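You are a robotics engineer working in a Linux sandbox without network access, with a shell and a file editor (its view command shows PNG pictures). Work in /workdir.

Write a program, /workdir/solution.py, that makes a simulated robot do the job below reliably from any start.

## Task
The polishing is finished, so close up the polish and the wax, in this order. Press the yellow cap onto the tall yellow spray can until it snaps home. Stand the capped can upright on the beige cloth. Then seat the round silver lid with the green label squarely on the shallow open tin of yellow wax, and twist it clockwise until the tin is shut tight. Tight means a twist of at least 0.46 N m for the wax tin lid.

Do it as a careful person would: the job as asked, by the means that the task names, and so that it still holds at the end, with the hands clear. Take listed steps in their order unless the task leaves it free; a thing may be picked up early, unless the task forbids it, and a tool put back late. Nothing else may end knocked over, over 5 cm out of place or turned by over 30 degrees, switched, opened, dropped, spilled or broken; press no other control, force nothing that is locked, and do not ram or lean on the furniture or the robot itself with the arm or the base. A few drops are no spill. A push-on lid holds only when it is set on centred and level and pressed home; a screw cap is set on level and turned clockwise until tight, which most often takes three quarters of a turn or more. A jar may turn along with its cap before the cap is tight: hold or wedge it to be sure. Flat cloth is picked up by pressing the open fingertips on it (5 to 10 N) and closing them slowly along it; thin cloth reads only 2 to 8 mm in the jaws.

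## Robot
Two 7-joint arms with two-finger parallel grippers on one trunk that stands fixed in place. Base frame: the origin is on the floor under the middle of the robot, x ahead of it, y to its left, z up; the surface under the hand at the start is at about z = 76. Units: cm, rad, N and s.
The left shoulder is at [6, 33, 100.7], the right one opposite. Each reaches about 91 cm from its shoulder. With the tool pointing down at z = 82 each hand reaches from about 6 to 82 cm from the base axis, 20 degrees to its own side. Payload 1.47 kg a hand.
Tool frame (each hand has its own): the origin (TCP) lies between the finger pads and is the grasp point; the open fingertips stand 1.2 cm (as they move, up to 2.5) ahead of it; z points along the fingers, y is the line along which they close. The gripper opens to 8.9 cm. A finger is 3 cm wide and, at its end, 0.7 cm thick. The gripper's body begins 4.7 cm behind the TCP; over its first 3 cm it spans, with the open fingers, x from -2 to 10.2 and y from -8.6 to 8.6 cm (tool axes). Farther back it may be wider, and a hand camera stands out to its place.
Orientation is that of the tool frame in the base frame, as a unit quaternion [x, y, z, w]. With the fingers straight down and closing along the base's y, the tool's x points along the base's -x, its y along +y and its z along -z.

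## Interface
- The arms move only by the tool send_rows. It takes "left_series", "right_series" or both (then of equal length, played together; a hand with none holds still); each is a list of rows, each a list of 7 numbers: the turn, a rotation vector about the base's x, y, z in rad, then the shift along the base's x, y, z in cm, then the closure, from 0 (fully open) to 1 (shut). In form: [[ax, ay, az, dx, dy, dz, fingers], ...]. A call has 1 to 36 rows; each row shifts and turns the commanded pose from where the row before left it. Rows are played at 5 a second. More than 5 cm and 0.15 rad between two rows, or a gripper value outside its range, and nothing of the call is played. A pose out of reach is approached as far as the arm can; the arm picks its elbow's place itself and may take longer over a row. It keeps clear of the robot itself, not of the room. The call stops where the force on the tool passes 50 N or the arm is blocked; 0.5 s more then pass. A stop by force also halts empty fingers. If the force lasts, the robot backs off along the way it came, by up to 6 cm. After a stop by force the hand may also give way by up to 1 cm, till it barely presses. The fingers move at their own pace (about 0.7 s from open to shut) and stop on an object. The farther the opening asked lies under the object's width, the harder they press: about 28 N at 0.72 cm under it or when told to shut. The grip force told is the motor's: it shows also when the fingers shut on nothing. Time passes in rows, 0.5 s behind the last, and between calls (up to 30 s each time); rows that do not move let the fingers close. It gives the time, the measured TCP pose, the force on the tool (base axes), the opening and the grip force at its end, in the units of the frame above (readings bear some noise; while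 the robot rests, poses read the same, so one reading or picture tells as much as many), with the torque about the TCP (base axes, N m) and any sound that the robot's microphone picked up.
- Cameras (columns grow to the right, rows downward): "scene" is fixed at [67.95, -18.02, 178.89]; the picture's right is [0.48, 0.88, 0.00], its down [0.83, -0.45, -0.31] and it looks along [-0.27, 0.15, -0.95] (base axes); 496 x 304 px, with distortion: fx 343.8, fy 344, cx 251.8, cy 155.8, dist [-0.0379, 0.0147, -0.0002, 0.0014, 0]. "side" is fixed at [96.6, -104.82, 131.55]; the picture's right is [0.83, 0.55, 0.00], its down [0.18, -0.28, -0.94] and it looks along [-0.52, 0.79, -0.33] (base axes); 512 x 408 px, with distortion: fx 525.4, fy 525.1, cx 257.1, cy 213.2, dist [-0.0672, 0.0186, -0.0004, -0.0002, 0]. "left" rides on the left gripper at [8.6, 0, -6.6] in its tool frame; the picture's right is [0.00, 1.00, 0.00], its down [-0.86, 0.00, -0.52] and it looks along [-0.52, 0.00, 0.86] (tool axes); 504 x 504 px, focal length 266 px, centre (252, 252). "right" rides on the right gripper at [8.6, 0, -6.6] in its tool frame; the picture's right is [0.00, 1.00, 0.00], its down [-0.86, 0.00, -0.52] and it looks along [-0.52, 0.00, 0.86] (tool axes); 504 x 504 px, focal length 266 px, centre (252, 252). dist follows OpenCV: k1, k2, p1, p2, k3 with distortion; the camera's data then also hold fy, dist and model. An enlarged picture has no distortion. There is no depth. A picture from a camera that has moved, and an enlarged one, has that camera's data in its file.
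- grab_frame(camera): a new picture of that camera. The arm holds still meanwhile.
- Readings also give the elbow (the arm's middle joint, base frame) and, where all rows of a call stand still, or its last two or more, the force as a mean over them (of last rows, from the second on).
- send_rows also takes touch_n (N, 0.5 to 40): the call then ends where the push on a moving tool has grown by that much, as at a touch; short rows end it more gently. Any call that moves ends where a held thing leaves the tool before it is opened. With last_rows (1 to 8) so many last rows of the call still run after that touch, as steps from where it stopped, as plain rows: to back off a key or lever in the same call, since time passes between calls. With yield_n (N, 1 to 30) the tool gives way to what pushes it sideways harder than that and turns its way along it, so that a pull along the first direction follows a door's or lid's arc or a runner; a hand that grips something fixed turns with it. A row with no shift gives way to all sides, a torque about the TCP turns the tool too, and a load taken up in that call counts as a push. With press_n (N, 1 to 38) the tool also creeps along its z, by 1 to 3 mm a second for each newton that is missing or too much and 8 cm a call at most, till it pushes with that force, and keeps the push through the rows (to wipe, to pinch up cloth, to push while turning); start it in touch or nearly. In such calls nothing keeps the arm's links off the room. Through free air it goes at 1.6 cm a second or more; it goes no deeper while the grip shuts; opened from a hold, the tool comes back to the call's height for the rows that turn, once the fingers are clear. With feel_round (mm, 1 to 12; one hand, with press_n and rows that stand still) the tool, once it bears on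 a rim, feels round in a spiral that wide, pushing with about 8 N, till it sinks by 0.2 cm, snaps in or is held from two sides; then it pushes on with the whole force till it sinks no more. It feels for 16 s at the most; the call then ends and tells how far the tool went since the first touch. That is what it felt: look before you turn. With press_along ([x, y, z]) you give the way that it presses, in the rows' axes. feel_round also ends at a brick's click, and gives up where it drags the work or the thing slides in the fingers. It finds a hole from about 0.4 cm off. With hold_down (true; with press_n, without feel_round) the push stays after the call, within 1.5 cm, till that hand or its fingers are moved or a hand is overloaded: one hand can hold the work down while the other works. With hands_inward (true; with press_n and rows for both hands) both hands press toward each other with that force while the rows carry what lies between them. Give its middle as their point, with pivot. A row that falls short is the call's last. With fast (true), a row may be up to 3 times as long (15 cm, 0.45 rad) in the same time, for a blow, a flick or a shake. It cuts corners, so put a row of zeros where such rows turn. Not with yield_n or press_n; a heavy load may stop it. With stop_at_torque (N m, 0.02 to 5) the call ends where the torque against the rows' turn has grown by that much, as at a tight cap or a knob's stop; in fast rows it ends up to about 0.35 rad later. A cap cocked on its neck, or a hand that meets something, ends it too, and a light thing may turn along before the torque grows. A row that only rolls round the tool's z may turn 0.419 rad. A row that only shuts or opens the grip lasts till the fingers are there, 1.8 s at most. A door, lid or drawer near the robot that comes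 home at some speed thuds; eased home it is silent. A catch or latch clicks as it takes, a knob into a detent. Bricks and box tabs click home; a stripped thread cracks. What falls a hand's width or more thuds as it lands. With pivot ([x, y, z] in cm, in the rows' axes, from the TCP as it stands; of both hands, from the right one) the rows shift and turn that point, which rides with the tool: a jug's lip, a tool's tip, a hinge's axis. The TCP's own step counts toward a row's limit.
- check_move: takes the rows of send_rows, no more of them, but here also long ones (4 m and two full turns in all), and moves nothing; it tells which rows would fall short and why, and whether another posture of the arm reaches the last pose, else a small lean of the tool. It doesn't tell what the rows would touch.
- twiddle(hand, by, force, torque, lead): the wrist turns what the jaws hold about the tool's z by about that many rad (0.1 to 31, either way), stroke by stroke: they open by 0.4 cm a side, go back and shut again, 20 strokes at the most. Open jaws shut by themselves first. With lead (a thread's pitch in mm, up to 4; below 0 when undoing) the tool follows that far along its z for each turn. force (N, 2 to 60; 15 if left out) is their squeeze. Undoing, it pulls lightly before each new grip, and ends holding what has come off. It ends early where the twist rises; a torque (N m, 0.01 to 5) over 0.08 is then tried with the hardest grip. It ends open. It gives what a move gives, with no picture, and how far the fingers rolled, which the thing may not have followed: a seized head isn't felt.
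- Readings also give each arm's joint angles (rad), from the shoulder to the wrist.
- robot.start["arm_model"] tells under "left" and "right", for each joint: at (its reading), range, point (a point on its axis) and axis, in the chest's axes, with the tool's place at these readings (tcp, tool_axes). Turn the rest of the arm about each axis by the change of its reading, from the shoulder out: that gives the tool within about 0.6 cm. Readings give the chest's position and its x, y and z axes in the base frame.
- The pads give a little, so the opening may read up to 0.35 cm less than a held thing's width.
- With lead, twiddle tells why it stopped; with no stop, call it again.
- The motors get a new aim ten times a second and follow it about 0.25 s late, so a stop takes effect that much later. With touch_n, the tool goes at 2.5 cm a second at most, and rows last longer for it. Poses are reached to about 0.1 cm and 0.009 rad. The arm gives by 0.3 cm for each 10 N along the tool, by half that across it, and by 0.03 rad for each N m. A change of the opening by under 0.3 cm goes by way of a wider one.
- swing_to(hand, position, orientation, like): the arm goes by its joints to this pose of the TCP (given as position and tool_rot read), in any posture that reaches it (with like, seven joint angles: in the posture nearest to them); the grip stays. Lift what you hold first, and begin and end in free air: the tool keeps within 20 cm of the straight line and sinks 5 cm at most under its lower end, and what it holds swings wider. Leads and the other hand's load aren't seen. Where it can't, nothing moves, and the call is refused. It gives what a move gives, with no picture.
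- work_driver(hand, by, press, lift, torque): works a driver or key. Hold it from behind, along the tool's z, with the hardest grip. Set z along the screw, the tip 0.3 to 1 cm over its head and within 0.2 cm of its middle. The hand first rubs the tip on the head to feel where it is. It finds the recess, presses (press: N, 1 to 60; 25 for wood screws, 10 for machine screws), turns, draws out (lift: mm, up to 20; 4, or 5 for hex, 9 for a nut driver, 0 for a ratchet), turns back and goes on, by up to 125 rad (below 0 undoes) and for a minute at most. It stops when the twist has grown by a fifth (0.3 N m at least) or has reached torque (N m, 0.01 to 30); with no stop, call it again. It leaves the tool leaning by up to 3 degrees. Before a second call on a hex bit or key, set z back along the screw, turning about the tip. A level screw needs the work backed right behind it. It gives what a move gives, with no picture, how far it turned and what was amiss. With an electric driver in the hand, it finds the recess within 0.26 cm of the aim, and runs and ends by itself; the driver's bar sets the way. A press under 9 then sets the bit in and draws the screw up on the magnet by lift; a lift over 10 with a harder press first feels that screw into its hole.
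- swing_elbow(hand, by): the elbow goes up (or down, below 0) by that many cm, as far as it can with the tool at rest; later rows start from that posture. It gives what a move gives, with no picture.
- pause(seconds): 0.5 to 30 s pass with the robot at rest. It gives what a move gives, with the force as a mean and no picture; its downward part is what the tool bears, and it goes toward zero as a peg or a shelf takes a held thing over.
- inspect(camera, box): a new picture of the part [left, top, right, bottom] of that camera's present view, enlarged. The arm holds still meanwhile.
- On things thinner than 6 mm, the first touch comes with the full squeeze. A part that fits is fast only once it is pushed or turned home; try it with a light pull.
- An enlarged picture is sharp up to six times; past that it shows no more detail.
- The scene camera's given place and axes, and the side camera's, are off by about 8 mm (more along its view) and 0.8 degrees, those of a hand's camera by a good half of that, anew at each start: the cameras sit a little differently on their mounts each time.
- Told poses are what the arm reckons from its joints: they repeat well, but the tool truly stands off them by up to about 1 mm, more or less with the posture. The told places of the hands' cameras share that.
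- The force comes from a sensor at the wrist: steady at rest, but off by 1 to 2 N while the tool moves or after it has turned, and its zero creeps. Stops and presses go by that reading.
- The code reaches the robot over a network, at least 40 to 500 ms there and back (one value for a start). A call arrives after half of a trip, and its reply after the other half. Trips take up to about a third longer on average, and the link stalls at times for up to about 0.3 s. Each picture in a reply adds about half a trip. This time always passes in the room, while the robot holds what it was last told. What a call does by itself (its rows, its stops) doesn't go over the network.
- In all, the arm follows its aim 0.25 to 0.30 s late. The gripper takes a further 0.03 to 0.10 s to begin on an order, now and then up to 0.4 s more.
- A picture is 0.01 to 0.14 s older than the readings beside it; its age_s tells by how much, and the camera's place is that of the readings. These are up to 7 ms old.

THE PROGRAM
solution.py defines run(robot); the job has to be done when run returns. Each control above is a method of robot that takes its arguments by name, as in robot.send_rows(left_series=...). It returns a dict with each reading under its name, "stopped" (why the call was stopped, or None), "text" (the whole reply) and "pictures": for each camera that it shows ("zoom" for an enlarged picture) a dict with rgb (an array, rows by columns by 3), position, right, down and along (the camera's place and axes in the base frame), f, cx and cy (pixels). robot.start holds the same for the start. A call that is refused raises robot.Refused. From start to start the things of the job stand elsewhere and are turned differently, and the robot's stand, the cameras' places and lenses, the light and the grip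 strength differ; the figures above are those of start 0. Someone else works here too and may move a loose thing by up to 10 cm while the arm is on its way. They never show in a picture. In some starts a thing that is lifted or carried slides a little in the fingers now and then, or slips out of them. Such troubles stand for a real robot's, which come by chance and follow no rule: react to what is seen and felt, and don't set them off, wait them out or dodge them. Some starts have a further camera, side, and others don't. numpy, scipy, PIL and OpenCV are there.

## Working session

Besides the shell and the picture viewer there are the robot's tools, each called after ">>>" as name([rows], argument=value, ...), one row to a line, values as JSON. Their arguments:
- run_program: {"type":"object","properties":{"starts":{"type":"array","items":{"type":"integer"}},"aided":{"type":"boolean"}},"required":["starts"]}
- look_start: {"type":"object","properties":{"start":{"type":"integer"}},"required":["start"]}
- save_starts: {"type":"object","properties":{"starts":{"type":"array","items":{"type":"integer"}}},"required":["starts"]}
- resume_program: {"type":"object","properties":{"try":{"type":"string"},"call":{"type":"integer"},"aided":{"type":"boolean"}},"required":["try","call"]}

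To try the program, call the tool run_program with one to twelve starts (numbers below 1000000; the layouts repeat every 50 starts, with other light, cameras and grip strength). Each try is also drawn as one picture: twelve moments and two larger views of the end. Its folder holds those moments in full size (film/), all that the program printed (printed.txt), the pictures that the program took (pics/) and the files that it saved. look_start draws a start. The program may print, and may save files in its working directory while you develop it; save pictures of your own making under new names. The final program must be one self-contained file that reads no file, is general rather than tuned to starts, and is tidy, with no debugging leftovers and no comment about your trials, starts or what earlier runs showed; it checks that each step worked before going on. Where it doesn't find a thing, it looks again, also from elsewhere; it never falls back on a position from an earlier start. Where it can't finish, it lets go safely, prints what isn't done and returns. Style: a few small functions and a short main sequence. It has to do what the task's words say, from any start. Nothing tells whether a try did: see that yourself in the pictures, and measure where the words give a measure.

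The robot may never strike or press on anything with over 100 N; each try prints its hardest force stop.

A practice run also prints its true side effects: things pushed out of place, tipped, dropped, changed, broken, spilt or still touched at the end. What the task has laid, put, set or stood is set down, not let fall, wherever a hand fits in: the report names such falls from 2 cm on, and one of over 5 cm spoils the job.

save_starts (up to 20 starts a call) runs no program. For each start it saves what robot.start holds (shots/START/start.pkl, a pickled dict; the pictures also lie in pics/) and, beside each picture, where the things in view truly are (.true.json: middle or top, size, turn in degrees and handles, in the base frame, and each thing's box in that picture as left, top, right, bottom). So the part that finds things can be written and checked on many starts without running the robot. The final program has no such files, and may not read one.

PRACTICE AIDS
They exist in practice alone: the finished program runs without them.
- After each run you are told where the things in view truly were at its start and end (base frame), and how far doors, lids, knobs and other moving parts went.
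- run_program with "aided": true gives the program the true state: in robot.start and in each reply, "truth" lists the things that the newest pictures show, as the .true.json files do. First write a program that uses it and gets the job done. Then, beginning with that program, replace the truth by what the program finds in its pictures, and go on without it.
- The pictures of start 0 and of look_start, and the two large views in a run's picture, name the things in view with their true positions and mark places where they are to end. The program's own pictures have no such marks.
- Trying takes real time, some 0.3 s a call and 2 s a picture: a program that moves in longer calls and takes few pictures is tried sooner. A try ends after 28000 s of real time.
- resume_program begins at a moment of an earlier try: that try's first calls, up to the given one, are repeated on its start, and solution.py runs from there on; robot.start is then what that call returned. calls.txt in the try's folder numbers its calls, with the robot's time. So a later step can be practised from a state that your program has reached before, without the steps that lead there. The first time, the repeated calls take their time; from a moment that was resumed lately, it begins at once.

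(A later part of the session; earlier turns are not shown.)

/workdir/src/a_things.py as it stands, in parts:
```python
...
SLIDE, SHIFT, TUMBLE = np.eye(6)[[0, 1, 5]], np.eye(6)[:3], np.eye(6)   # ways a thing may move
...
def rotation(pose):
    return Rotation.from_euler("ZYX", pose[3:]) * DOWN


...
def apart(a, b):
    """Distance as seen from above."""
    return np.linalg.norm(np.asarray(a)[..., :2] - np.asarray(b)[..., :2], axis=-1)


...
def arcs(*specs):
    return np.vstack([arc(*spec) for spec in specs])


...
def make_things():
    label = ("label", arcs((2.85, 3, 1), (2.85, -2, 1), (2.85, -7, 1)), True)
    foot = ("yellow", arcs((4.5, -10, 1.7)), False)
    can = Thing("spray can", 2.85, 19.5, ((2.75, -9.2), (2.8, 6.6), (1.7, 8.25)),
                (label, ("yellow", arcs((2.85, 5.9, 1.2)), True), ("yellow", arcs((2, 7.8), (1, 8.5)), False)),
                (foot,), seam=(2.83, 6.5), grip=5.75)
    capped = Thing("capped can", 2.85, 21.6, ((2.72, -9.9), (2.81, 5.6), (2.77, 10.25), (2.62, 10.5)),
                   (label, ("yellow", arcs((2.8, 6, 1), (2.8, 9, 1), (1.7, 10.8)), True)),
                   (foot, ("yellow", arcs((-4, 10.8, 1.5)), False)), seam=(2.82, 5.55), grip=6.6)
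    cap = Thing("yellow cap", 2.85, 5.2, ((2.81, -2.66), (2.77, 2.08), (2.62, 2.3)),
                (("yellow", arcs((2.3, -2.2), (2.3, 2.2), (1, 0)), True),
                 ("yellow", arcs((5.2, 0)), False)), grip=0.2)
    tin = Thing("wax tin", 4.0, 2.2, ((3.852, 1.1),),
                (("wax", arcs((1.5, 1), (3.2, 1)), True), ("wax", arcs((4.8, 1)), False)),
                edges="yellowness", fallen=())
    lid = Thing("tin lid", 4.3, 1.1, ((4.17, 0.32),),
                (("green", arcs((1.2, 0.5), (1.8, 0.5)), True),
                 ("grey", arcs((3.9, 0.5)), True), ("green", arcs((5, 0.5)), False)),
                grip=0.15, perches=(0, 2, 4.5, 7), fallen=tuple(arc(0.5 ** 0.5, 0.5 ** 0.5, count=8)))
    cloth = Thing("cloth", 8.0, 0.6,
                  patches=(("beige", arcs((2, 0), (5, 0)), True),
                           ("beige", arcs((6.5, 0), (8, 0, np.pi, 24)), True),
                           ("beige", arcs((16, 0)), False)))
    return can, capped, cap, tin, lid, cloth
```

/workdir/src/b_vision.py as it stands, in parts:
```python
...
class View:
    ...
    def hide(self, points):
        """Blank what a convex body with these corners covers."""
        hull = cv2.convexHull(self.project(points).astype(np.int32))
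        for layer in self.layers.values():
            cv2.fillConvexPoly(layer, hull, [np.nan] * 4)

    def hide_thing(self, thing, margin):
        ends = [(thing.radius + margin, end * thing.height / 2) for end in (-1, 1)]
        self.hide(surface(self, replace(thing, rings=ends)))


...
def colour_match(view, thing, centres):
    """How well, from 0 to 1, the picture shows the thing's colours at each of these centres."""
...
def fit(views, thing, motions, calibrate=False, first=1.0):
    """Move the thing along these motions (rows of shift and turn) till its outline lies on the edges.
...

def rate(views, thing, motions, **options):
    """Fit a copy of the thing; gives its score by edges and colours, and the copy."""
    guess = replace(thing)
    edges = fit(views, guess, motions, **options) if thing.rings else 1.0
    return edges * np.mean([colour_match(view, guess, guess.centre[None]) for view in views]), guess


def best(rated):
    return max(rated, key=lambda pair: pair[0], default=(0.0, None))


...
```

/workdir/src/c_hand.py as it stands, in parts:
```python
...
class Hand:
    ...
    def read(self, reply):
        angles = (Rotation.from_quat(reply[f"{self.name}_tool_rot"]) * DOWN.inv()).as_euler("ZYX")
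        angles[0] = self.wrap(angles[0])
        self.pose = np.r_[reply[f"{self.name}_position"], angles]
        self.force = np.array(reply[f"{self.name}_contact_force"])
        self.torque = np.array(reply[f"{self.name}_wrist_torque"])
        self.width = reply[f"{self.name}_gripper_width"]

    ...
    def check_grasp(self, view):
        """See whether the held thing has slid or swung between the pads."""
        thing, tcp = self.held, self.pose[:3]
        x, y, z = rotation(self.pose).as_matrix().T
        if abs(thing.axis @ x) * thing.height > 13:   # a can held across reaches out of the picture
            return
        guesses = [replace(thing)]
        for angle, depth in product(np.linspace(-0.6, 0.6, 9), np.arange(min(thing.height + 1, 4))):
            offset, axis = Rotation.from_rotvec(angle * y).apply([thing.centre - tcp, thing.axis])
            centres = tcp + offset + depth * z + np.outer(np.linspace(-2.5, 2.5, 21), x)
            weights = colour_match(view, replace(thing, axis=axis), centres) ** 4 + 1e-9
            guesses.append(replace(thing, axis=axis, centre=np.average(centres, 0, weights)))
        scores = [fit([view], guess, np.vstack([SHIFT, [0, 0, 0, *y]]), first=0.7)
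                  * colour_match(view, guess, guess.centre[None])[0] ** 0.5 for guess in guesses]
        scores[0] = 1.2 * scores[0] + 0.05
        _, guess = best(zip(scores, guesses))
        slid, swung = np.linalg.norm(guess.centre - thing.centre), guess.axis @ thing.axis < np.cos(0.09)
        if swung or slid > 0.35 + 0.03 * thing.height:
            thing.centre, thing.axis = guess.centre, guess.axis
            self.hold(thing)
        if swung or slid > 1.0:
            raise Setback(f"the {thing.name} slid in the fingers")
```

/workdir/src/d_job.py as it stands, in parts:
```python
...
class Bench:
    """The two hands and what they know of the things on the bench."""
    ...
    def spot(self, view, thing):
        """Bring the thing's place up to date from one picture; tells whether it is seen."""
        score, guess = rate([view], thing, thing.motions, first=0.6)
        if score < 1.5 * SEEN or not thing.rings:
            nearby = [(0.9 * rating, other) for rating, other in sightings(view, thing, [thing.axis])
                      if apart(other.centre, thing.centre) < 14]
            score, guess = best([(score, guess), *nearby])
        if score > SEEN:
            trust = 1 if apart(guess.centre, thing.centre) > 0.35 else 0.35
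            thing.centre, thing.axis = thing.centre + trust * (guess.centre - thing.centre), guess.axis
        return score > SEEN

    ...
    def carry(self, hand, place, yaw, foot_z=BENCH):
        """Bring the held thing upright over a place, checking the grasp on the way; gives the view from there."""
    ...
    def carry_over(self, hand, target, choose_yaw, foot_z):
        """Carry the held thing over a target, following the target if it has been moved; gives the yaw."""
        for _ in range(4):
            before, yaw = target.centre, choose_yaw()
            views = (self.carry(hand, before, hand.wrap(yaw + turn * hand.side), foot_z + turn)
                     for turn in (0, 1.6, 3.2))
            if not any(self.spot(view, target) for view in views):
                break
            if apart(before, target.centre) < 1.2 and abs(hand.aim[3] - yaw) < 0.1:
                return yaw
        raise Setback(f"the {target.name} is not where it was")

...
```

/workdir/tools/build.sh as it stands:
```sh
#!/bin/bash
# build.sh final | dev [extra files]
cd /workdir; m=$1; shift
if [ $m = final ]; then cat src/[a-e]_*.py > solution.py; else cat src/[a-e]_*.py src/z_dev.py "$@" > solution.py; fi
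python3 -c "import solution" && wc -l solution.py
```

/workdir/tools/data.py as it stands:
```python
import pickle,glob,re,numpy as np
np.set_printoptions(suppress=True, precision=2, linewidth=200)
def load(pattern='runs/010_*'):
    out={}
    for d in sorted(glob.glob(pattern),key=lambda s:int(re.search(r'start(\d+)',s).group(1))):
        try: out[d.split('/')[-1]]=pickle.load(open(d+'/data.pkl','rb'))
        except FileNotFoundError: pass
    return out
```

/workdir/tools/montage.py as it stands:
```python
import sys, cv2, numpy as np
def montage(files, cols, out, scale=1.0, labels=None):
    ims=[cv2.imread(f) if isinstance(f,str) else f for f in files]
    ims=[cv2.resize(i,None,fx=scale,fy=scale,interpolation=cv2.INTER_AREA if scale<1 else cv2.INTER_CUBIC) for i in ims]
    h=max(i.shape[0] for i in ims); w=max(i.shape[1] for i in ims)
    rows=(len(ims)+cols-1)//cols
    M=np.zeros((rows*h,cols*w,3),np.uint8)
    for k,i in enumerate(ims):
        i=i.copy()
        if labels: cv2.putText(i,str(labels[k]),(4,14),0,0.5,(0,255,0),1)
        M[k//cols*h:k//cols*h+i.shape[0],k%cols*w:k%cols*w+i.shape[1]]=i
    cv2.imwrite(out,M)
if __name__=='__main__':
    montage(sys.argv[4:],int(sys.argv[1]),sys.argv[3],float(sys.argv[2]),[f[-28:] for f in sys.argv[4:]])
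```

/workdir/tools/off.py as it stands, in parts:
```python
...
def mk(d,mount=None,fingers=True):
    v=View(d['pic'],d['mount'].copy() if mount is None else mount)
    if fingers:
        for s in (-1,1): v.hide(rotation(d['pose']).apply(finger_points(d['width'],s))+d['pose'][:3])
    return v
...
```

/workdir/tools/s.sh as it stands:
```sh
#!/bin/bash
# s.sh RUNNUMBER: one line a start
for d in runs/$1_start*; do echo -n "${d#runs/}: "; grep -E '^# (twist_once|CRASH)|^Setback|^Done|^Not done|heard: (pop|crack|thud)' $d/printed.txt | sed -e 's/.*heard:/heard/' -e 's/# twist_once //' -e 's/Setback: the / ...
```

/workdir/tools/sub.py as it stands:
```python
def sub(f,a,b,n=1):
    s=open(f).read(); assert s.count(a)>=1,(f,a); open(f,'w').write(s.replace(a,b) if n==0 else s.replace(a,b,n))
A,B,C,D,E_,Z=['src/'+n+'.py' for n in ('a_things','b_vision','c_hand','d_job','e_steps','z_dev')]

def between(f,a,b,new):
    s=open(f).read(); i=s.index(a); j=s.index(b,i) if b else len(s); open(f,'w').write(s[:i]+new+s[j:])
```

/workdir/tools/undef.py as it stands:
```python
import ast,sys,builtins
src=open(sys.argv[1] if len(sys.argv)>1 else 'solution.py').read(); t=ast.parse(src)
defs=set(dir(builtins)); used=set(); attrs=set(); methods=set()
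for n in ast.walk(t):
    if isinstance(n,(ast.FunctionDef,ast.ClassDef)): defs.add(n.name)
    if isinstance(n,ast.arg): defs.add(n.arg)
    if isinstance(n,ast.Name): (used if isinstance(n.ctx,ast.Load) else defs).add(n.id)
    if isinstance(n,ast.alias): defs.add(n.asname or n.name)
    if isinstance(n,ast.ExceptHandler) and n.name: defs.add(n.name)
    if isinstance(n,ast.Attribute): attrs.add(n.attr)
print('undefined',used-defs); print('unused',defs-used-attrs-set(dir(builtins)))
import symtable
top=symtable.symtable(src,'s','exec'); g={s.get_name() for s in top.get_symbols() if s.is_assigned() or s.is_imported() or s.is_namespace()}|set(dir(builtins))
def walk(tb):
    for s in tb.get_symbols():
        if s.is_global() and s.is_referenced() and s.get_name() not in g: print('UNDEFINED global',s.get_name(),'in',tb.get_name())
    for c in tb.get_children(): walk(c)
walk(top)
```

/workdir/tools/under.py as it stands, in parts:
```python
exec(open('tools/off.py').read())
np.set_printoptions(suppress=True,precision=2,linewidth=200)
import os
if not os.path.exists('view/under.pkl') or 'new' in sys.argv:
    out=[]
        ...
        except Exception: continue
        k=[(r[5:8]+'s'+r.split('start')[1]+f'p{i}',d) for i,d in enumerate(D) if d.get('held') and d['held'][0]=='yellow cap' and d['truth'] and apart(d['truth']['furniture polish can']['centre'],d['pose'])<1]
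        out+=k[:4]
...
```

```bash
cd /workdir && cat > /tmp/p.py <<'E'
import sys; sys.path.insert(0,'tools')
from sub import *
sub(A,'(2.85, 3, 1), (2.85, -2, 1), (2.85, -7, 1)','(2.85, 3, 0.9), (2.85, -1.5, 0.9), (2.85, -6, 0.9)')
sub(A,'arcs((2.85, 5.9, 1.2))','arcs((2.85, 5.9, 0.9))')
sub(B,'def rate(views, thing, motions, **options):','def rate(views, thing, motions, colour_weight=1.0, **options):')
sub(B,'''    return edges * np.mean([colour_match(view, guess, guess.centre[None]) for view in views]), guess
''','''    colours = np.mean([colour_match(view, guess, guess.centre[None]) for view in views])
    return edges * colours ** colour_weight, guess
''')
sub(D,'rate([view], thing, thing.motions, first=0.6)','rate([view], thing, thing.motions, 0.5 if thing.rings else 1.0, first=0.6)')
sub(D,'''            if apart(before, target.centre) < 1.2 and abs(hand.aim[3] - yaw) < 0.1:
                return yaw
''','''            if apart(before, target.centre) < 1.2:
                if abs(hand.aim[3] - yaw) > 0.1:
                    self.carry(hand, target.centre, yaw, foot_z)
                return yaw
''')
sub(C,'''        scores = [fit([view], guess, np.vstack([SHIFT, [0, 0, 0, *y]]), first=0.7)
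                  * colour_match(view, guess, guess.centre[None])[0] ** 0.5 for guess in guesses]
        scores[0] = 1.2 * scores[0] + 0.05
        _, guess = best(zip(scores, guesses))
''','''        (score, unmoved), *moved = [rate([view], guess, np.vstack([SHIFT, [0, 0, 0, *y]]), 0.5, first=0.7)
                                    for guess in guesses]
        _, guess = best([(1.2 * score + 0.05, unmoved), *moved])
''')
E
python3 /tmp/p.py; python3 tools/under.py | head -8
cat > tools/moved.py <<'E'
# spot with a stale place: does it follow, lose or wrongly confirm?
exec(open('tools/off.py').read())
np.set_printoptions(suppress=True,precision=2,linewidth=200)
C=pickle.load(open('view/under.pkl','rb'))
can,_,cap,*_=make_things(); rng=np.random.default_rng(0); b=Bench(Fake); res=[]
for id,d in C:
    v=mk(d); v.hide(rotation(d['pose']).apply(list(product((0, 3.9), (-8, 8), (-8, -4.5)))) + d['pose'][:3]); v.hide_thing(replace(cap,centre=d['held'][1],axis=d['held'][2]),0.15)
    true=np.r_[d['truth']['furniture polish can']['centre'][:2],85.75]
    for dist in (0,1,2,4):
        a=rng.uniform(0,6.28); t=replace(can,centre=true+dist*np.array([np.cos(a),np.sin(a),0]))
        ok=b.spot(v,t); e=apart(t.centre,true); res.append((dist,ok,e))
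        if ok and e>0.45 or (dist==0 and not ok): print(id,dist,ok,round(e,2))
res=np.array(res)
for dist in (0,1,2,4):
    r=res[res[:,0]==dist]; print(dist,'seen',r[:,1].mean(),'wrong',((r[:,1]>0)&(r[:,2]>0.45)).mean())
E
python3 tools/moved.py
```

```text
0.15 015s7p73 101.8 0.41 [1.   0.36 1.   1.  ] [0.17 0.08]
0.2 022s34p35 102.5 0.57 [0.63 0.55 1.   1.  ] [ 0.02 -0.04]
0.2 022s33p28 102.2 0.57 [0.74 0.49 1.   1.  ] [0.3  0.12]
0.25 022s33p30 102.2 0.57 [0.64 0.68 1.   1.  ] [0.22 0.19]
0.28 015s7p72 100.3 0.45 [1.   0.61 1.   1.  ] [0.12 0.13]
0.28 015s7p86 100.1 0.42 [1.   0.67 1.   1.  ] [0.04 0.08]
0.29 022s30p34 102.5 0.69 [0.66 0.63 1.   1.  ] [0.12 0.01]
0.34 016s0p41 100.2 0.67 [0.78 0.64 1.   1.  ] [-0.01 -0.1 ]
0 seen 1.0 wrong 0.0
1 seen 1.0 wrong 0.0
2 seen 0.9230769230769231 wrong 0.0
4 seen 0.9230769230769231 wrong 0.0
```

```bash
cd /workdir && bash tools/build.sh dev && python3 tools/undef.py
```

```text
1095 solution.py
undefined set()
unused {'__init__', '__getattr__', '_'}
UNDEFINED global self in top
```

>>> run_program(starts=[33,34,50,51,52,53,54,55,56,57,58,59], aided=true)

```text
start 33: the program ran to its end; ended at 435 s after 223 calls; force stops 0; side effects: none; picture: runs/023_start33/film.png
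truly, at the start (base frame, cm): furniture polish can middle [32.1, 25.1, 85.7], turned -98.0 degrees; polishing cloth middle [56.6, -32.0, 76.8], its own corners [[50.6, -19.0, 76.1], [58.4, -34.1, 76.1], [60.9, -44.9, 76.1], [70.4, -30.9, 76.1]], 70% lying open; wax tin middle [29.7, -14.7, 77.1], turned 73.0 degrees; lid middle [36.0, -25.0, 78.6], turned -90.0 degrees; wax tin lid middle [40.0, 3.0, 83.5], turned -90.0 degrees; maple test block middle [40.0, 3.0, 79.5], turned -90.0 degrees; guitar neck middle [58.9, -55.7, 78.7], turned -90.0 degrees; guitar end jack plug middle [70.0, -27.9, 76.7], turned 179.0 degrees; penlight battery middle [64.0, -11.5, 78.5], turned -90.0 degrees
truly, at the end (base frame, cm): furniture polish can middle [58.0, -32.9, 85.9], turned -97.0 degrees; polishing cloth middle [56.6, -32.0, 76.6], its own corners [[50.6, -18.9, 76.1], [58.1, -34.1, 76.0], [60.9, -44.9, 76.1], [70.4, -30.8, 76.2]], 70% lying open; wax tin middle [30.2, -14.1, 77.1], turned 62.0 degrees; lid middle [57.9, -32.7, 95.1], turned -89.0 degrees; wax tin lid middle [30.2, -14.1, 78.1], turned 149.0 degrees
truly, parts that move: first tuning key turns from 0 (shut) to 360 (open) degrees: 0 at the start, 0 to 0 on the way, 0 at the end; second tuning key turns from 0 (shut) to 360 (open) degrees: 0 at the start, 0 to 0 on the way, 0 at the end; third tuning key turns from 0 (shut) to 360 (open) degrees: 0 at the start, 0 to 0 on the way, 0 at the end; fourth tuning key turns from 0 (shut) to 360 (open) degrees: -0 at the start, -0 to -0 on the way, -0 at the end; fifth tuning key turns from 0 (shut) to 360 (open) degrees: 0 at the start, 0 to 0 on the way, 0 at the end

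start 34: the program ran to its end; ended at 520 s after 248 calls; force stops 0; side effects: none; picture: runs/023_start34/film.png
truly, at the start (base frame, cm): furniture polish can middle [55.6, 39.7, 85.7], turned -129.0 degrees; polishing cloth middle [66.6, -32.0, 76.8], its own corners [[60.5, -19.0, 76.1], [68.4, -34.1, 76.1], [70.8, -44.9, 76.1], [80.4, -30.9, 76.1]], 70% lying open; wax tin middle [44.7, -14.4, 77.1], turned -80.0 degrees; wax tin lid middle [50.0, 3.0, 83.5], turned -90.0 degrees; lid middle [46.0, -25.0, 78.6], turned -90.0 degrees; maple test block middle [50.0, 3.0, 79.5], turned -90.0 degrees; cross screwdriver middle [64.5, -3.0, 77.5], turned -86.0 degrees
truly, at the end (base frame, cm): furniture polish can middle [68.0, -32.7, 85.9], turned -129.0 degrees; polishing cloth middle [66.6, -32.0, 76.6], its own corners [[60.6, -18.9, 76.1], [68.2, -34.2, 76.0], [70.9, -44.9, 76.1], [80.4, -30.9, 76.3]], 70% lying open; wax tin middle [45.0, -14.1, 77.1], turned -90.0 degrees; lid middle [68.0, -32.5, 95.1], turned -91.0 degrees; wax tin lid middle [45.0, -14.1, 78.1], turned 162.0 degrees
truly, parts that move: tools drawer slides from 0 (shut) to 400 (open) mm: 0 at the start, 0 to 0 on the way, 0 at the end; first tuning key turns from 0 (shut) to 360 (open) degrees: 0 at the start, 0 to 0 on the way, 0 at the end; second tuning key turns from 0 (shut) to 360 (open) degrees: 0 at the start, 0 to 0 on the way, 0 at the end; third tuning key turns from 0 (shut) to 360 (open) degrees: 0 at the start, 0 to 0 on the way, 0 at the end; fourth tuning key turns from 0 (shut) to 360 (open) degrees: -0 at the start, -0 to -0 on the way, -0 at the end; fifth tuning key turns from 0 (shut) to 360 (open) degrees: 0 at the start, 0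 to 0 on the way, 0 at the end

start 50: the program ran to its end; ended at 460 s after 251 calls; force stops 0; side effects: none; picture: runs/023_start50/film.png
truly, at the start (base frame, cm): furniture polish can middle [41.1, 25.5, 85.7], turned 59.0 degrees; polishing cloth middle [61.6, -32.0, 76.8], its own corners [[55.5, -19.0, 76.1], [63.4, -34.1, 76.1], [65.8, -44.9, 76.1], [75.4, -30.9, 76.1]], 70% lying open; wax tin middle [42.7, -7.7, 77.1], turned 123.0 degrees; wax tin lid middle [45.0, 3.0, 83.5], turned -90.0 degrees; maple test block middle [45.0, 3.0, 79.5], turned -90.0 degrees; lid middle [41.0, -25.0, 78.6], turned -90.0 degrees
truly, at the end (base frame, cm): furniture polish can middle [63.1, -32.8, 85.9], turned 60.0 degrees; polishing cloth middle [61.6, -32.0, 76.6], its own corners [[55.6, -18.9, 76.1], [63.2, -34.2, 76.0], [65.9, -44.9, 76.1], [75.4, -30.8, 76.3]], 70% lying open; wax tin middle [43.1, -7.4, 77.1], turned 116.0 degrees; lid middle [63.1, -32.5, 95.1], turned -89.0 degrees; wax tin lid middle [43.1, -7.4, 78.1], turned 131.0 degrees
truly, parts that move: first tuning key turns from 0 (shut) to 360 (open) degrees: 0 at the start, 0 to 0 on the way, 0 at the end; third tuning key turns from 0 (shut) to 360 (open) degrees: 0 at the start, 0 to 0 on the way, 0 at the end; fourth tuning key turns from 0 (shut) to 360 (open) degrees: -0 at the start, -0 to -0 on the way, -0 at the end; fifth tuning key turns from 0 (shut) to 360 (open) degrees: 0 at the start, 0 to 0 on the way, 0 at the end; second tuning key turns from 0 (shut) to 360 (open) degrees: 0 at the start, 0 to 0 on the way, 0 at the end

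start 51: the program ran to its end; ended at 554 s after 295 calls; force stops 0; side effects: none; picture: runs/023_start51/film.png
truly, at the start (base frame, cm): furniture polish can middle [46.3, 43.7, 85.7], turned 28.0 degrees; polishing cloth middle [56.6, -27.0, 76.8], its own corners [[50.5, -14.0, 76.1], [58.4, -29.1, 76.1], [60.8, -39.9, 76.1], [70.4, -25.9, 76.1]], 70% lying open; wax tin middle [31.1, 8.7, 77.1], turned -85.0 degrees; wax tin lid middle [40.0, 8.0, 83.5], turned -90.0 degrees; lid middle [36.0, -20.0, 78.6], turned -90.0 degrees; maple test block middle [40.0, 8.0, 79.5], turned -90.0 degrees
truly, at the end (base frame, cm): furniture polish can middle [58.1, -28.0, 85.9], turned 28.0 degrees; polishing cloth middle [56.6, -27.0, 76.6], its own corners [[50.6, -13.9, 76.1], [58.1, -29.2, 76.0], [60.9, -39.9, 76.1], [70.4, -25.9, 76.2]], 70% lying open; wax tin middle [31.5, 2.4, 77.1], turned -94.0 degrees; lid middle [58.0, -27.8, 95.1], turned -89.0 degrees; guitar neck middle [58.9, -50.7, 78.7], turned -90.0 degrees; bench brush middle [56.8, 26.9, 78.3], turned -90.0 degrees
truly, parts that move: second tuning key turns from 0 (shut) to 360 (open) degrees: 0 at the start, 0 to 0 on the way, 0 at the end; third tuning key turns from 0 (shut) to 360 (open) degrees: 0 at the start, 0 to 0 on the way, 0 at the end; fourth tuning key turns from 0 (shut) to 360 (open) degrees: -0 at the start, -0 to -0 on the way, -0 at the end; fifth tuning key turns from 0 (shut) to 360 (open) degrees: 0 at the start, 0 to 0 on the way, 0 at the end; first tuning key turns from 0 (shut) to 360 (open) degrees: 0 at the start, 0 to 0 on the way, 0 at the end

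start 52: the program ran to its end; ended at 496 s after 248 calls; force stops 0; side effects: none; picture: runs/023_start52/film.png
truly, at the start (base frame, cm): furniture polish can middle [30.5, 28.6, 85.7], turned 83.0 degrees; polishing cloth middle [56.6, -27.0, 76.8], its own corners [[50.6, -14.0, 76.1], [58.4, -29.1, 76.1], [60.9, -39.9, 76.1], [70.4, -25.9, 76.1]], 70% lying open; wax tin middle [45.8, -8.4, 77.1], turned 94.0 degrees; wax tin lid middle [40.0, 8.0, 83.5], turned -90.0 degrees; guitar neck middle [58.9, -50.7, 78.7], turned -90.0 degrees; guitar end jack plug middle [70.0, -22.9, 76.7], turned 179.0 degrees; lid middle [36.0, -20.0, 78.6], turned -90.0 degrees; maple test block middle [40.0, 8.0, 79.5], turned -90.0 degrees; amp end jack plug middle [77.0, -23.0, 76.7], turned 178.0 degrees; penlight battery middle [64.0, -6.5, 78.5], turned -90.0 degrees; first tuning key middle [78.6, -55.4, 79.6], turned to 0.0 degrees (shut 0.0, open 360.0)
truly, at the end (base frame, cm): furniture polish can middle [57.6, -27.9, 85.9], turned 83.0 degrees; polishing cloth middle [56.6, -27.0, 76.5], its own corners [[50.6, -13.9, 76.1], [58.2, -29.1, 76.0], [60.9, -39.9, 76.1], [70.4, -25.8, 76.3]], 70% lying open; wax tin middle [46.2, -8.2, 77.1], turned 84.0 degrees; lid middle [57.5, -27.7, 95.1], turned -91.0 degrees; wax tin lid middle [46.2, -8.2, 78.1], turned 157.0 degrees; guitar neck middle [58.9, -50.7, 78.7], turned -90.0 degrees; bench brush middle [56.8, 26.9, 78.3], turned -90.0 degrees
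truly, parts that move: first tuning key turns from 0 (shut) to 360 (open) degrees: 0 at the start, 0 to 0 on the way, 0 at the end; second tuning key turns from 0 (shut) to 360 (open) degrees: 0 at the start, 0 to 0 on the way, 0 at the end; third tuning key turns from 0 (shut) to 360 (open) degrees: 0 at the start, 0 to 0 on the way, 0 at the end; fourth tuning key turns from 0 (shut) to 360 (open) degrees: -0 at the start, -0 to -0 on the way, -0 at the end; fifth tuning key turns from 0 (shut) to 360 (open) degrees: 0 at the start, 0 to 0 on the way, 0 at the end

start 53: the program ran to its end; ended at 450 s after 246 calls; force stops 0; side effects: none; picture: runs/023_start53/film.png
truly, at the start (base frame, cm): furniture polish can middle [46.1, 43.3, 85.7], turned 76.0 degrees; polishing cloth middle [61.6, -22.0, 76.8], its own corners [[55.6, -9.0, 76.1], [63.4, -24.1, 76.1], [65.9, -34.9, 76.1], [75.4, -20.9, 76.1]], 70% lying open; wax tin middle [35.9, 1.3, 77.1], turned -46.0 degrees; lid middle [41.0, -15.0, 78.6], turned -90.0 degrees; wax tin lid middle [45.0, 13.0, 83.5], turned -90.0 degrees; maple test block middle [45.0, 13.0, 79.5], turned -90.0 degrees; cross screwdriver middle [59.5, 7.0, 77.5], turned -86.0 degrees
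truly, at the end (base frame, cm): furniture polish can middle [63.5, -22.7, 85.9], turned 76.0 degrees; polishing cloth middle [61.6, -22.0, 76.6], its own corners [[55.7, -8.9, 76.1], [63.1, -24.2, 76.0], [65.9, -34.9, 76.1], [75.4, -20.8, 76.3]], 70% lying open; wax tin middle [36.2, 1.4, 77.1], turned -52.0 degrees; lid middle [63.5, -22.5, 95.1], turned -90.0 degrees; guitar neck middle [63.9, -45.7, 78.7], turned -90.0 degrees
truly, parts that move: first tuning key turns from 0 (shut) to 360 (open) degrees: 0 at the start, 0 to 0 on the way, 0 at the end; third tuning key turns from 0 (shut) to 360 (open) degrees: 0 at the start, 0 to 0 on the way, 0 at the end; fourth tuning key turns from 0 (shut) to 360 (open) degrees: -0 at the start, -0 to -0 on the way, -0 at the end; fifth tuning key turns from 0 (shut) to 360 (open) degrees: 0 at the start, 0 to 0 on the way, 0 at the end; second tuning key turns from 0 (shut) to 360 (open) degrees: 0 at the start, 0 to 0 on the way, 0 at the end

start 54: the program ran to its end; ended at 854 s after 478 calls; force stops 0; side effects: none; picture: runs/023_start54/film.png
truly, at the start (base frame, cm): furniture polish can middle [45.4, 28.2, 85.7], turned 175.0 degrees; polishing cloth middle [66.6, -22.0, 76.8], its own corners [[60.5, -9.0, 76.1], [68.4, -24.1, 76.1], [70.9, -34.9, 76.1], [80.4, -20.9, 76.1]], 70% lying open; wax tin middle [47.1, -25.4, 77.1], turned 86.0 degrees; wax tin lid middle [50.0, 13.0, 83.5], turned -90.0 degrees; maple test block middle [50.0, 13.0, 79.5], turned -90.0 degrees; lid middle [46.0, -15.0, 78.6], turned -90.0 degrees
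truly, at the end (base frame, cm): furniture polish can middle [68.0, -22.7, 85.9], turned 171.0 degrees; polishing cloth middle [66.6, -22.0, 76.6], its own corners [[60.6, -8.9, 76.1], [68.0, -24.2, 76.0], [70.9, -34.9, 76.1], [80.4, -20.8, 76.3]], 70% lying open; wax tin middle [48.2, -25.5, 77.1], turned 79.0 degrees; wax tin lid middle [48.2, -25.5, 78.1], turned 116.0 degrees; lid middle [68.0, -22.5, 95.1], turned -32.0 degrees
truly, parts that move: third tuning key turns from 0 (shut) to 360 (open) degrees: 0 at the start, 0 to 0 on the way, 0 at the end; fourth tuning key turns from 0 (shut) to 360 (open) degrees: -0 at the start, -0 to -0 on the way, -0 at the end; fifth tuning key turns from 0 (shut) to 360 (open) degrees: 0 at the start, 0 to 0 on the way, 0 at the end; first tuning key turns from 0 (shut) to 360 (open) degrees: 0 at the start, 0 to 0 on the way, 0 at the end; second tuning key turns from 0 (shut) to 360 (open) degrees: 0 at the start, 0 to 0 on the way, 0 at the end; guitar volume knob turns from 0 (shut) to 270 (open) degrees: 270 at the start, 270 to 270 on the way, 270 at the end

start 55: the program ran to its end; ended at 667 s after 305 calls; force stops 0; side effects: none; picture: runs/023_start55/film.png
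truly, at the start (base frame, cm): furniture polish can middle [43.7, 41.3, 85.7], turned -37.0 degrees; polishing cloth middle [61.6, -27.0, 76.8], its own corners [[55.5, -14.0, 76.1], [63.4, -29.1, 76.1], [65.8, -39.9, 76.1], [75.4, -25.9, 76.1]], 70% lying open; wax tin middle [51.2, -1.7, 77.1], turned -87.0 degrees; wax tin lid middle [45.0, 8.0, 83.5], turned -90.0 degrees; lid middle [41.0, -20.0, 78.6], turned -90.0 degrees; maple test block middle [45.0, 8.0, 79.5], turned -90.0 degrees; cross screwdriver middle [59.5, 2.0, 77.5], turned -86.0 degrees
truly, at the end (base frame, cm): furniture polish can middle [63.0, -27.8, 85.9], turned -36.0 degrees; polishing cloth middle [61.6, -27.0, 76.5], its own corners [[55.6, -13.9, 76.1], [63.2, -29.1, 76.0], [65.9, -39.9, 76.1], [75.4, -25.8, 76.3]], 70% lying open; wax tin middle [51.3, -1.5, 77.1], turned -94.0 degrees; lid middle [63.0, -27.5, 95.1], turned -90.0 degrees
truly, parts that move: first tuning key turns from 0 (shut) to 360 (open) degrees: 0 at the start, 0 to 0 on the way, 0 at the end; second tuning key turns from 0 (shut) to 360 (open) degrees: 0 at the start, 0 to 0 on the way, 0 at the end; third tuning key turns from 0 (shut) to 360 (open) degrees: 0 at the start, 0 to 0 on the way, 0 at the end; fourth tuning key turns from 0 (shut) to 360 (open) degrees: -0 at the start, -0 to -0 on the way, -0 at the end; fifth tuning key turns from 0 (shut) to 360 (open) degrees: 0 at the start, 0 to 0 on the way, 0 at the end

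start 56: the program ran to its end; ended at 508 s after 248 calls; force stops 0; side effects: none; picture: runs/023_start56/film.png
truly, at the start (base frame, cm): furniture polish can middle [38.7, 38.1, 85.7], turned -30.0 degrees; polishing cloth middle [56.6, -22.0, 76.8], its own corners [[50.5, -9.0, 76.1], [58.4, -24.1, 76.1], [60.9, -34.9, 76.1], [70.4, -20.9, 76.1]], 70% lying open; wax tin middle [44.6, 2.1, 77.1], turned -89.0 degrees; wax tin lid middle [40.0, 13.0, 83.5], turned -90.0 degrees; maple test block middle [40.0, 13.0, 79.5], turned -90.0 degrees; lid middle [36.0, -15.0, 78.6], turned -90.0 degrees; bench brush middle [56.8, 31.9, 78.3], turned -90.0 degrees; cross screwdriver middle [54.5, 7.0, 77.5], turned -86.0 degrees; pencil middle [64.5, 30.5, 76.4], turned -81.0 degrees; spare pickup middle [60.5, 12.0, 76.8], turned -90.0 degrees
truly, at the end (base frame, cm): furniture polish can middle [58.5, -23.3, 85.9], turned -29.0 degrees; polishing cloth middle [56.6, -22.0, 76.6], its own corners [[50.6, -8.9, 76.1], [58.1, -24.2, 76.0], [60.9, -34.9, 76.1], [70.4, -20.9, 76.3]], 70% lying open; wax tin middle [45.0, 2.5, 77.1], turned -101.0 degrees; lid middle [58.4, -23.1, 95.1], turned -90.0 degrees; guitar neck middle [58.9, -45.7, 78.7], turned -90.0 degrees; bench brush middle [56.8, 31.9, 78.3], turned -90.0 degrees
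truly, parts that move: first tuning key turns from 0 (shut) to 360 (open) degrees: 0 at the start, 0 to 0 on the way, 0 at the end; second tuning key turns from 0 (shut) to 360 (open) degrees: 0 at the start, 0 to 0 on the way, 0 at the end; third tuning key turns from 0 (shut) to 360 (open) degrees: 0 at the start, 0 to 0 on the way, 0 at the end; fourth tuning key turns from 0 (shut) to 360 (open) degrees: -0 at the start, -0 to -0 on the way, -0 at the end; fifth tuning key turns from 0 (shut) to 360 (open) degrees: 0 at the start, 0 to 0 on the way, 0 at the end

start 57: the program ran to its end; ended at 910 s after 408 calls; force stops 0; side effects: none; picture: runs/023_start57/film.png
truly, at the start (base frame, cm): furniture polish can middle [47.5, 41.3, 85.7], turned 20.0 degrees; polishing cloth middle [66.6, -27.0, 76.8], its own corners [[60.5, -14.0, 76.1], [68.4, -29.1, 76.1], [70.8, -39.9, 76.1], [80.4, -25.9, 76.1]], 70% lying open; wax tin middle [43.6, -10.1, 77.1], turned 37.0 degrees; lid middle [46.0, -20.0, 78.6], turned -90.0 degrees; wax tin lid middle [50.0, 8.0, 83.5], turned -90.0 degrees; maple test block middle [50.0, 8.0, 79.5], turned -90.0 degrees
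truly, at the end (base frame, cm): furniture polish can middle [68.5, -28.3, 85.9], turned 20.0 degrees; polishing cloth middle [66.7, -27.0, 76.6], its own corners [[60.6, -13.9, 76.1], [68.2, -29.1, 76.0], [70.9, -39.9, 76.1], [80.4, -25.9, 76.1]], 70% lying open; wax tin middle [43.6, -10.1, 77.1], turned 37.0 degrees; lid middle [68.4, -28.0, 95.2], turned -91.0 degrees
truly, parts that move: tools drawer slides from 0 (shut) to 400 (open) mm: 0 at the start, 0 to 0 on the way, 0 at the end; second tuning key turns from 0 (shut) to 360 (open) degrees: 0 at the start, 0 to 0 on the way, 0 at the end; third tuning key turns from 0 (shut) to 360 (open) degrees: 0 at the start, 0 to 0 on the way, 0 at the end; fourth tuning key turns from 0 (shut) to 360 (open) degrees: -0 at the start, -0 to -0 on the way, -0 at the end; fifth tuning key turns from 0 (shut) to 360 (open) degrees: 0 at the start, 0 to 0 on the way, 0 at the end; first tuning key turns from 0 (shut) to 360 (open) degrees: 0 at the start, 0 to 0 on the way, 0 at the end

start 58: the program ran to its end; ended at 592 s after 303 calls; force stops 0; side effects: none; picture: runs/023_start58/film.png
truly, at the start (base frame, cm): furniture polish can middle [47.6, 34.7, 85.7], turned 156.0 degrees; polishing cloth middle [56.6, -27.0, 76.8], its own corners [[50.5, -14.0, 76.1], [58.4, -29.1, 76.1], [60.8, -39.9, 76.1], [70.4, -25.9, 76.1]], 70% lying open; wax tin middle [36.5, -1.8, 77.1], turned -105.0 degrees; wax tin lid middle [40.0, 8.0, 83.5], turned -90.0 degrees; lid middle [36.0, -20.0, 78.6], turned -90.0 degrees; maple test block middle [40.0, 8.0, 79.5], turned -90.0 degrees; bench brush middle [56.8, 26.9, 78.3], turned -90.0 degrees; cross screwdriver middle [54.5, 2.0, 77.5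], turned -86.0 degrees; spare pickup middle [60.5, 7.0, 76.8], turned -90.0 degrees; penlight battery middle [64.0, -6.5, 78.5], turned -90.0 degrees; pencil middle [64.5, 25.5, 76.4], turned -81.0 degrees
truly, at the end (base frame, cm): furniture polish can middle [58.0, -27.9, 85.9], turned 153.0 degrees; polishing cloth middle [56.6, -27.0, 76.6], its own corners [[50.6, -13.9, 76.1], [58.2, -29.1, 76.0], [60.9, -39.9, 76.1], [70.4, -25.9, 76.2]], 70% lying open; wax tin middle [36.6, -1.6, 77.1], turned -116.0 degrees; lid middle [57.9, -27.7, 95.1], turned -76.0 degrees; guitar neck middle [58.9, -50.7, 78.7], turned -90.0 degrees; bench brush middle [56.8, 26.9, 78.3], turned -90.0 degrees
truly, parts that move: second tuning key turns from 0 (shut) to 360 (open) degrees: 0 at the start, 0 to 0 on the way, 0 at the end; third tuning key turns from 0 (shut) to 360 (open) degrees: 0 at the start, 0 to 0 on the way, 0 at the end; first tuning key turns from 0 (shut) to 360 (open) degrees: 0 at the start, 0 to 0 on the way, 0 at the end; fourth tuning key turns from 0 (shut) to 360 (open) degrees: -0 at the start, -0 to -0 on the way, -0 at the end; fifth tuning key turns from 0 (shut) to 360 (open) degrees: 0 at the start, 0 to 0 on the way, 0 at the end

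start 59: the program ran to its end; ended at 447 s after 248 calls; force stops 0; side effects: none; picture: runs/023_start59/film.png
truly, at the start (base frame, cm): furniture polish can middle [36.8, 26.5, 85.7], turned -36.0 degrees; polishing cloth middle [61.6, -27.0, 76.8], its own corners [[55.5, -14.0, 76.1], [63.4, -29.1, 76.1], [65.8, -39.9, 76.1], [75.4, -25.9, 76.1]], 70% lying open; wax tin middle [37.0, -6.8, 77.1], turned -14.0 degrees; wax tin lid middle [45.0, 8.0, 83.5], turned -90.0 degrees; lid middle [41.0, -20.0, 78.6], turned -90.0 degrees; maple test block middle [45.0, 8.0, 79.5], turned -90.0 degrees
truly, at the end (base frame, cm): furniture polish can middle [63.5, -28.3, 85.9], turned -37.0 degrees; polishing cloth middle [61.6, -27.0, 76.6], its own corners [[55.6, -13.9, 76.1], [63.2, -29.1, 76.0], [65.9, -39.9, 76.1], [75.4, -25.9, 76.2]], 70% lying open; wax tin middle [37.4, -6.6, 77.1], turned -21.0 degrees; lid middle [63.4, -28.1, 95.1], turned -92.0 degrees; wax tin lid middle [37.4, -6.6, 78.1], turned 160.0 degrees
truly, parts that move: first tuning key turns from 0 (shut) to 360 (open) degrees: 0 at the start, 0 to 0 on the way, 0 at the end; second tuning key turns from 0 (shut) to 360 (open) degrees: 0 at the start, 0 to 0 on the way, 0 at the end; third tuning key turns from 0 (shut) to 360 (open) degrees: 0 at the start, 0 to 0 on the way, 0 at the end; fourth tuning key turns from 0 (shut) to 360 (open) degrees: -0 at the start, -0 to -0 on the way, -0 at the end; fifth tuning key turns from 0 (shut) to 360 (open) degrees: 0 at the start, 0 to 0 on the way, 0 at the end; sixth tuning key turns from 0 (shut) to 360 (open) degrees: -0 at the start, -0 to -0 on the way, -0 at the end
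```

```bash
cd /workdir; bash tools/s.sh 023
```

```text
023_start33: 0.18;0.71;Done.;
023_start34: 0.28;0.76;Done.;
023_start50: 0.12;0.90;Done.;
023_start51: !tin lid slid in the fingers;0.09;0.82;Done.;
023_start52: 0.26;0.78;Done.;
023_start53: 0.32;0.79;Done.;
023_start54: heard thud stopped in row 14 (right hand): the held thing left the tool;!yellow cap slipped out of the fingers;!yellow cap met something too high up;!capped can slipped out of the fingers;!tin lid slid in the fingers;2 !hands were held up at the lid;0.92;Done.;
023_start55: !tin lid slid in the fingers;0.33;0.75;Done.;
023_start56: 0.30;0.76;Done.;
023_start57: !fingers missed the tin lid;7 !tin lid is nowhere to be seen;Not done: tighten the lid, stand can on cloth;
023_start58: !yellow cap slid in the fingers;0.08;0.45;0.85;Done.;
023_start59: 0.28;0.79;Done.;
```

```bash
cd /workdir && cat tools/l.sh tools/r.sh tools/show.py; grep -n "Setback" runs/023_start57/printed.txt | head -3; n=$(grep -n "Setback" runs/023_start57/printed.txt | head -1 | cut -d: -f1); sed -n "$((n-14)),$((n+25))p" runs/023_start57/printed.txt | sed -e 's/ q \[[^]]*\]//' | cut -c1-220
```

```text
#!/bin/bash
# l.sh run [width]: numbered, without motion lines that carry no remark
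grep -n '' runs/$1/printed.txt | sed -e 's/ q \[[^]]*\]//' -e 's/  */ /g' -e 's/\[ /[/g' -e 's/(.* hand): the force on the tool changed by as much as was asked/touch/' | grep -v ':\s*$' | grep -E -v '^[0-9]+: [lr] .* w [0-9.]+ [0-9.-]+( [a-z_]+=[0-9.]+)*$' | cut -c1-${2:-170}
#!/bin/bash
# r.sh run from to [width]
grep -n '' runs/$1/printed.txt | sed -n "$2,$3p" | sed -e 's/ q \[[^]]*\]//' -e 's/  */ /g' -e 's/\[ /[/g' -e 's/(.* hand): the force on the tool changed by as much as was asked/touch/' | cut -c1-${4:-170}
import sys,pickle,cv2
sys.path.insert(0,'tools')
from montage import montage
run,out,scale,cols=sys.argv[1],sys.argv[2],float(sys.argv[3]),int(sys.argv[4])
D=pickle.load(open(f'runs/{run}/data.pkl','rb'))
idx=[int(i) for i in sys.argv[5:]] or range(len(D))
montage([cv2.resize(D[i]['pic']['rgb'][...,::-1].copy(),(504,504)) for i in idx],cols,out,scale,[f"{i} {D[i]['tag']}" for i in idx])
143:Setback: the fingers missed the tin lid
165:Setback: the tin lid is nowhere to be seen
185:Setback: the tin lid is nowhere to be seen
   r 312.8 [ 40.88  -9.32 107.45  -0.3    0.     0.  ] f [-0.1 -0.5  0.5] t [ 0.07 -0.02  0.  ] w 8.83 0.1
   r 315.8 [ 37.74 -12.07 102.47  -1.6   -0.     0.  ] f [-0.4 -0.1  0.1] t [ 0.02 -0.05  0.01] w 8.83 0.1
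   r 319.1 [ 47.71 -10.08 102.49  -3.1   -0.01  -0.  ] f [-0.5  0.3 -0.3] t [-0.04 -0.05  0.  ] w 8.83 0.0
   r 322.1 [ 37.39 -10.11 102.48   1.88   0.    -0.  ] f [-0.4  0.1  0.1] t [ 0.   -0.05  0.  ] w 8.83 0.1
# examine p60 True [0.95, 0.96] wax tin [ 43.65 -10.2   77.1 ] tilt 0.0 ERR [ 0.05 -0.1   0.  ] true tilt 0
   r 323.3 [ 37.41 -10.1  102.49   1.88   0.     0.  ] f [0.  0.  0.1] t [0.   0.01 0.  ] w 8.83 0.0
   r 324.4 [ 37.46 -10.23 106.47   1.88   0.    -0.  ] f [-0.2  0.3 -0.4] t [-0.06 -0.04  0.  ] w 8.83 0.0
   r 328.2 [ 50.16   7.95 106.53  -1.57  -0.    -0.  ] f [-0.2 -0.1  0. ] t [ 0.02 -0.03  0.  ] w 8.83 0.0
   r 336.2 [50.11  7.91 88.88 -1.57 -0.   -0.  ] f [-0.1  0.   0. ] t [ 0.01 -0.01  0.01] w 8.83 0.1 touch_n=8
   r 337.7 [50.1   7.9  86.88 -1.57 -0.   -0.  ] f [ 0.1  0.2 -0.2] t [-0.03  0.01  0.  ] w 8.83 0.1 touch_n=8
# spot p61 True [0.95, 0.62] tin lid [50.09  7.96 83.49] tilt 0.0 ERR [ 0.09 -0.04 -0.01] true tilt 0
   r 338.9 [50.14  7.93 86.19 -1.57 -0.   -0.  ] f [-0.1  0.1 -0.1] t [-0.02 -0.03  0.  ] w 8.83 0.2
   r 341.6 [50.04  7.98 83.84 -1.57 -0.   -0.  ] f [-0.5  0.1  1.1] t [0.01 0.05 0.  ] w 8.88 1.2 touch_n=4 stopped in row 9 (right hand): the force on the tool changed by as much as was asked
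   r 347.2 [50.11  8.13 84.49 -1.57  0.01 -0.01] f [-4.  -1.9 10.7] t [0.01 0.63 0.04] w 7.25 24.9
Setback: the fingers missed the tin lid
   r 349.5 [50.01  8.15 84.78 -1.57  0.01 -0.02] f [-0.3  0.   0.1] t [ 0.02 -0.04  0.  ] w 8.88 0.0
   r 352.1 [ 50.13   7.92 105.51  -1.57   0.    -0.  ] f [-0.3 -0.2  0.1] t [ 0.04 -0.03 -0.01] w 8.88 0.1
   l 353.1 [ 32.98  49.97 109.98   0.7    0.    -0.  ] f [-0.3 -0.3  0. ] t [ 0.06 -0.04  0.02] w 8.88 0.1
   r 353.9 [ 50.09   7.9  106.46  -1.57   0.    -0.  ] f [-0.2 -0.5  0. ] t [ 0.09 -0.02 -0.01] w 8.88 0.0
   r 356.6 [ 33.   -34.04 110.    -0.7   -0.     0.  ] f [-0.1 -0.9  0.4] t [ 0.14 -0.01 -0.01] w 8.88 0.0
   r 357.5 [ 33.01 -34.04 109.99  -0.7   -0.     0.  ] f [ 0.1 -0.6  0.1] t [ 0.09  0.01 -0.01] w 8.88 0.1
   l 358.4 [ 32.98  49.97 109.98   0.7    0.    -0.  ] f [-0.3 -0.3  0. ] t [ 0.05 -0.03  0.02] w 8.88 0.1
   r 361.2 [ 43.15   7.86 111.01  -0.2    0.     0.  ] f [ 0.  -0.7  0.4] t [ 0.11 -0.01 -0.01] w 8.88 0.1
   r 367.2 [ 38.06 -24.86 111.02  -0.2   -0.    -0.  ] f [ 0.  -0.9  0. ] t [ 0.14 -0.01 -0.01] w 8.88 0.0
   r 371.1 [ 38.05  -7.81 111.03  -0.19  -0.    -0.01] f [-0.2 -1.1  0.5] t [ 0.18 -0.04  0.  ] w 8.88 0.1
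   r 376.9 [ 38.01   9.95 111.01  -0.2    0.    -0.  ] f [-0.1 -0.7  0.1] t [ 0.11 -0.03 -0.01] w 8.88 0.0
   r 382.5 [ 32.97 -34.12 109.98  -0.7   -0.     0.  ] f [ 0.4 -0.2  0.2] t [ 0.04  0.05 -0.01] w 8.88 0.1
   l 384.9 [ 37.99  26.05 111.05   0.2    0.    -0.  ] f [-0.7 -0.4  0.3] t [ 0.08 -0.09  0.02] w 8.88 0.1
   l 391.6 [ 38.06  43.95 111.     0.2    0.    -0.  ] f [-0.7  0.   0.4] t [ 0.01 -0.09  0.02] w 8.88 0.0
   l 397.0 [ 53.95  40.   110.98   0.2    0.     0.  ] f [-0.9 -0.3  0.4] t [ 0.06 -0.12  0.03] w 8.88 0.0
   l 401.8 [ 28.01  32.   110.97   0.2    0.     0.  ] f [-0.8 -0.6  0.2] t [ 0.11 -0.09  0.03] w 8.88 0.1
   l 408.2 [ 54.06  17.95 111.05   0.2    0.     0.  ] f [-0.5  0.1  0.4] t [ 0.   -0.06  0.02] w 8.88 0.0
   l 413.6 [ 32.92  50.07 109.95   0.7   -0.    -0.01] f [0.  0.3 0.5] t [-0.02  0.01  0.02] w 8.88 0.1
   r 415.6 [ 27.95  -1.94 110.99  -0.2   -0.     0.  ] f [ 0.2 -0.9  0.4] t [ 0.16  0.01 -0.01] w 8.88 0.1
   r 422.1 [ 55.94  -7.92 111.    -0.2    0.    -0.  ] f [ 0.  -1.1  0. ] t [ 0.17 -0.02 -0.01] w 8.88 0.1
   r 427.1 [ 55.93 -32.03 111.01  -0.2    0.    -0.  ] f [ 0.1 -0.7  0.1] t [ 0.12  0.   -0.01] w 8.88 0.0
Setback: the tin lid is nowhere to be seen
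   r 432.1 [ 56.03 -32.   111.04  -0.2    0.    -0.  ] f [ 0.1 -0.8  0.2] t [ 0.12  0.   -0.02] w 8.88 0.1
   l 433.0 [ 32.98  50.01 110.02   0.69  -0.    -0.  ] f [-0.1  0.1  0.2] t [ 0.   -0.02  0.02] w 8.88 0.1
   r 434.9 [ 32.94 -34.02 109.98  -0.7    0.     0.  ] f [-0.1 -0.6  0. ] t [ 0.1  -0.03  0.  ] w 8.88 0.0
```

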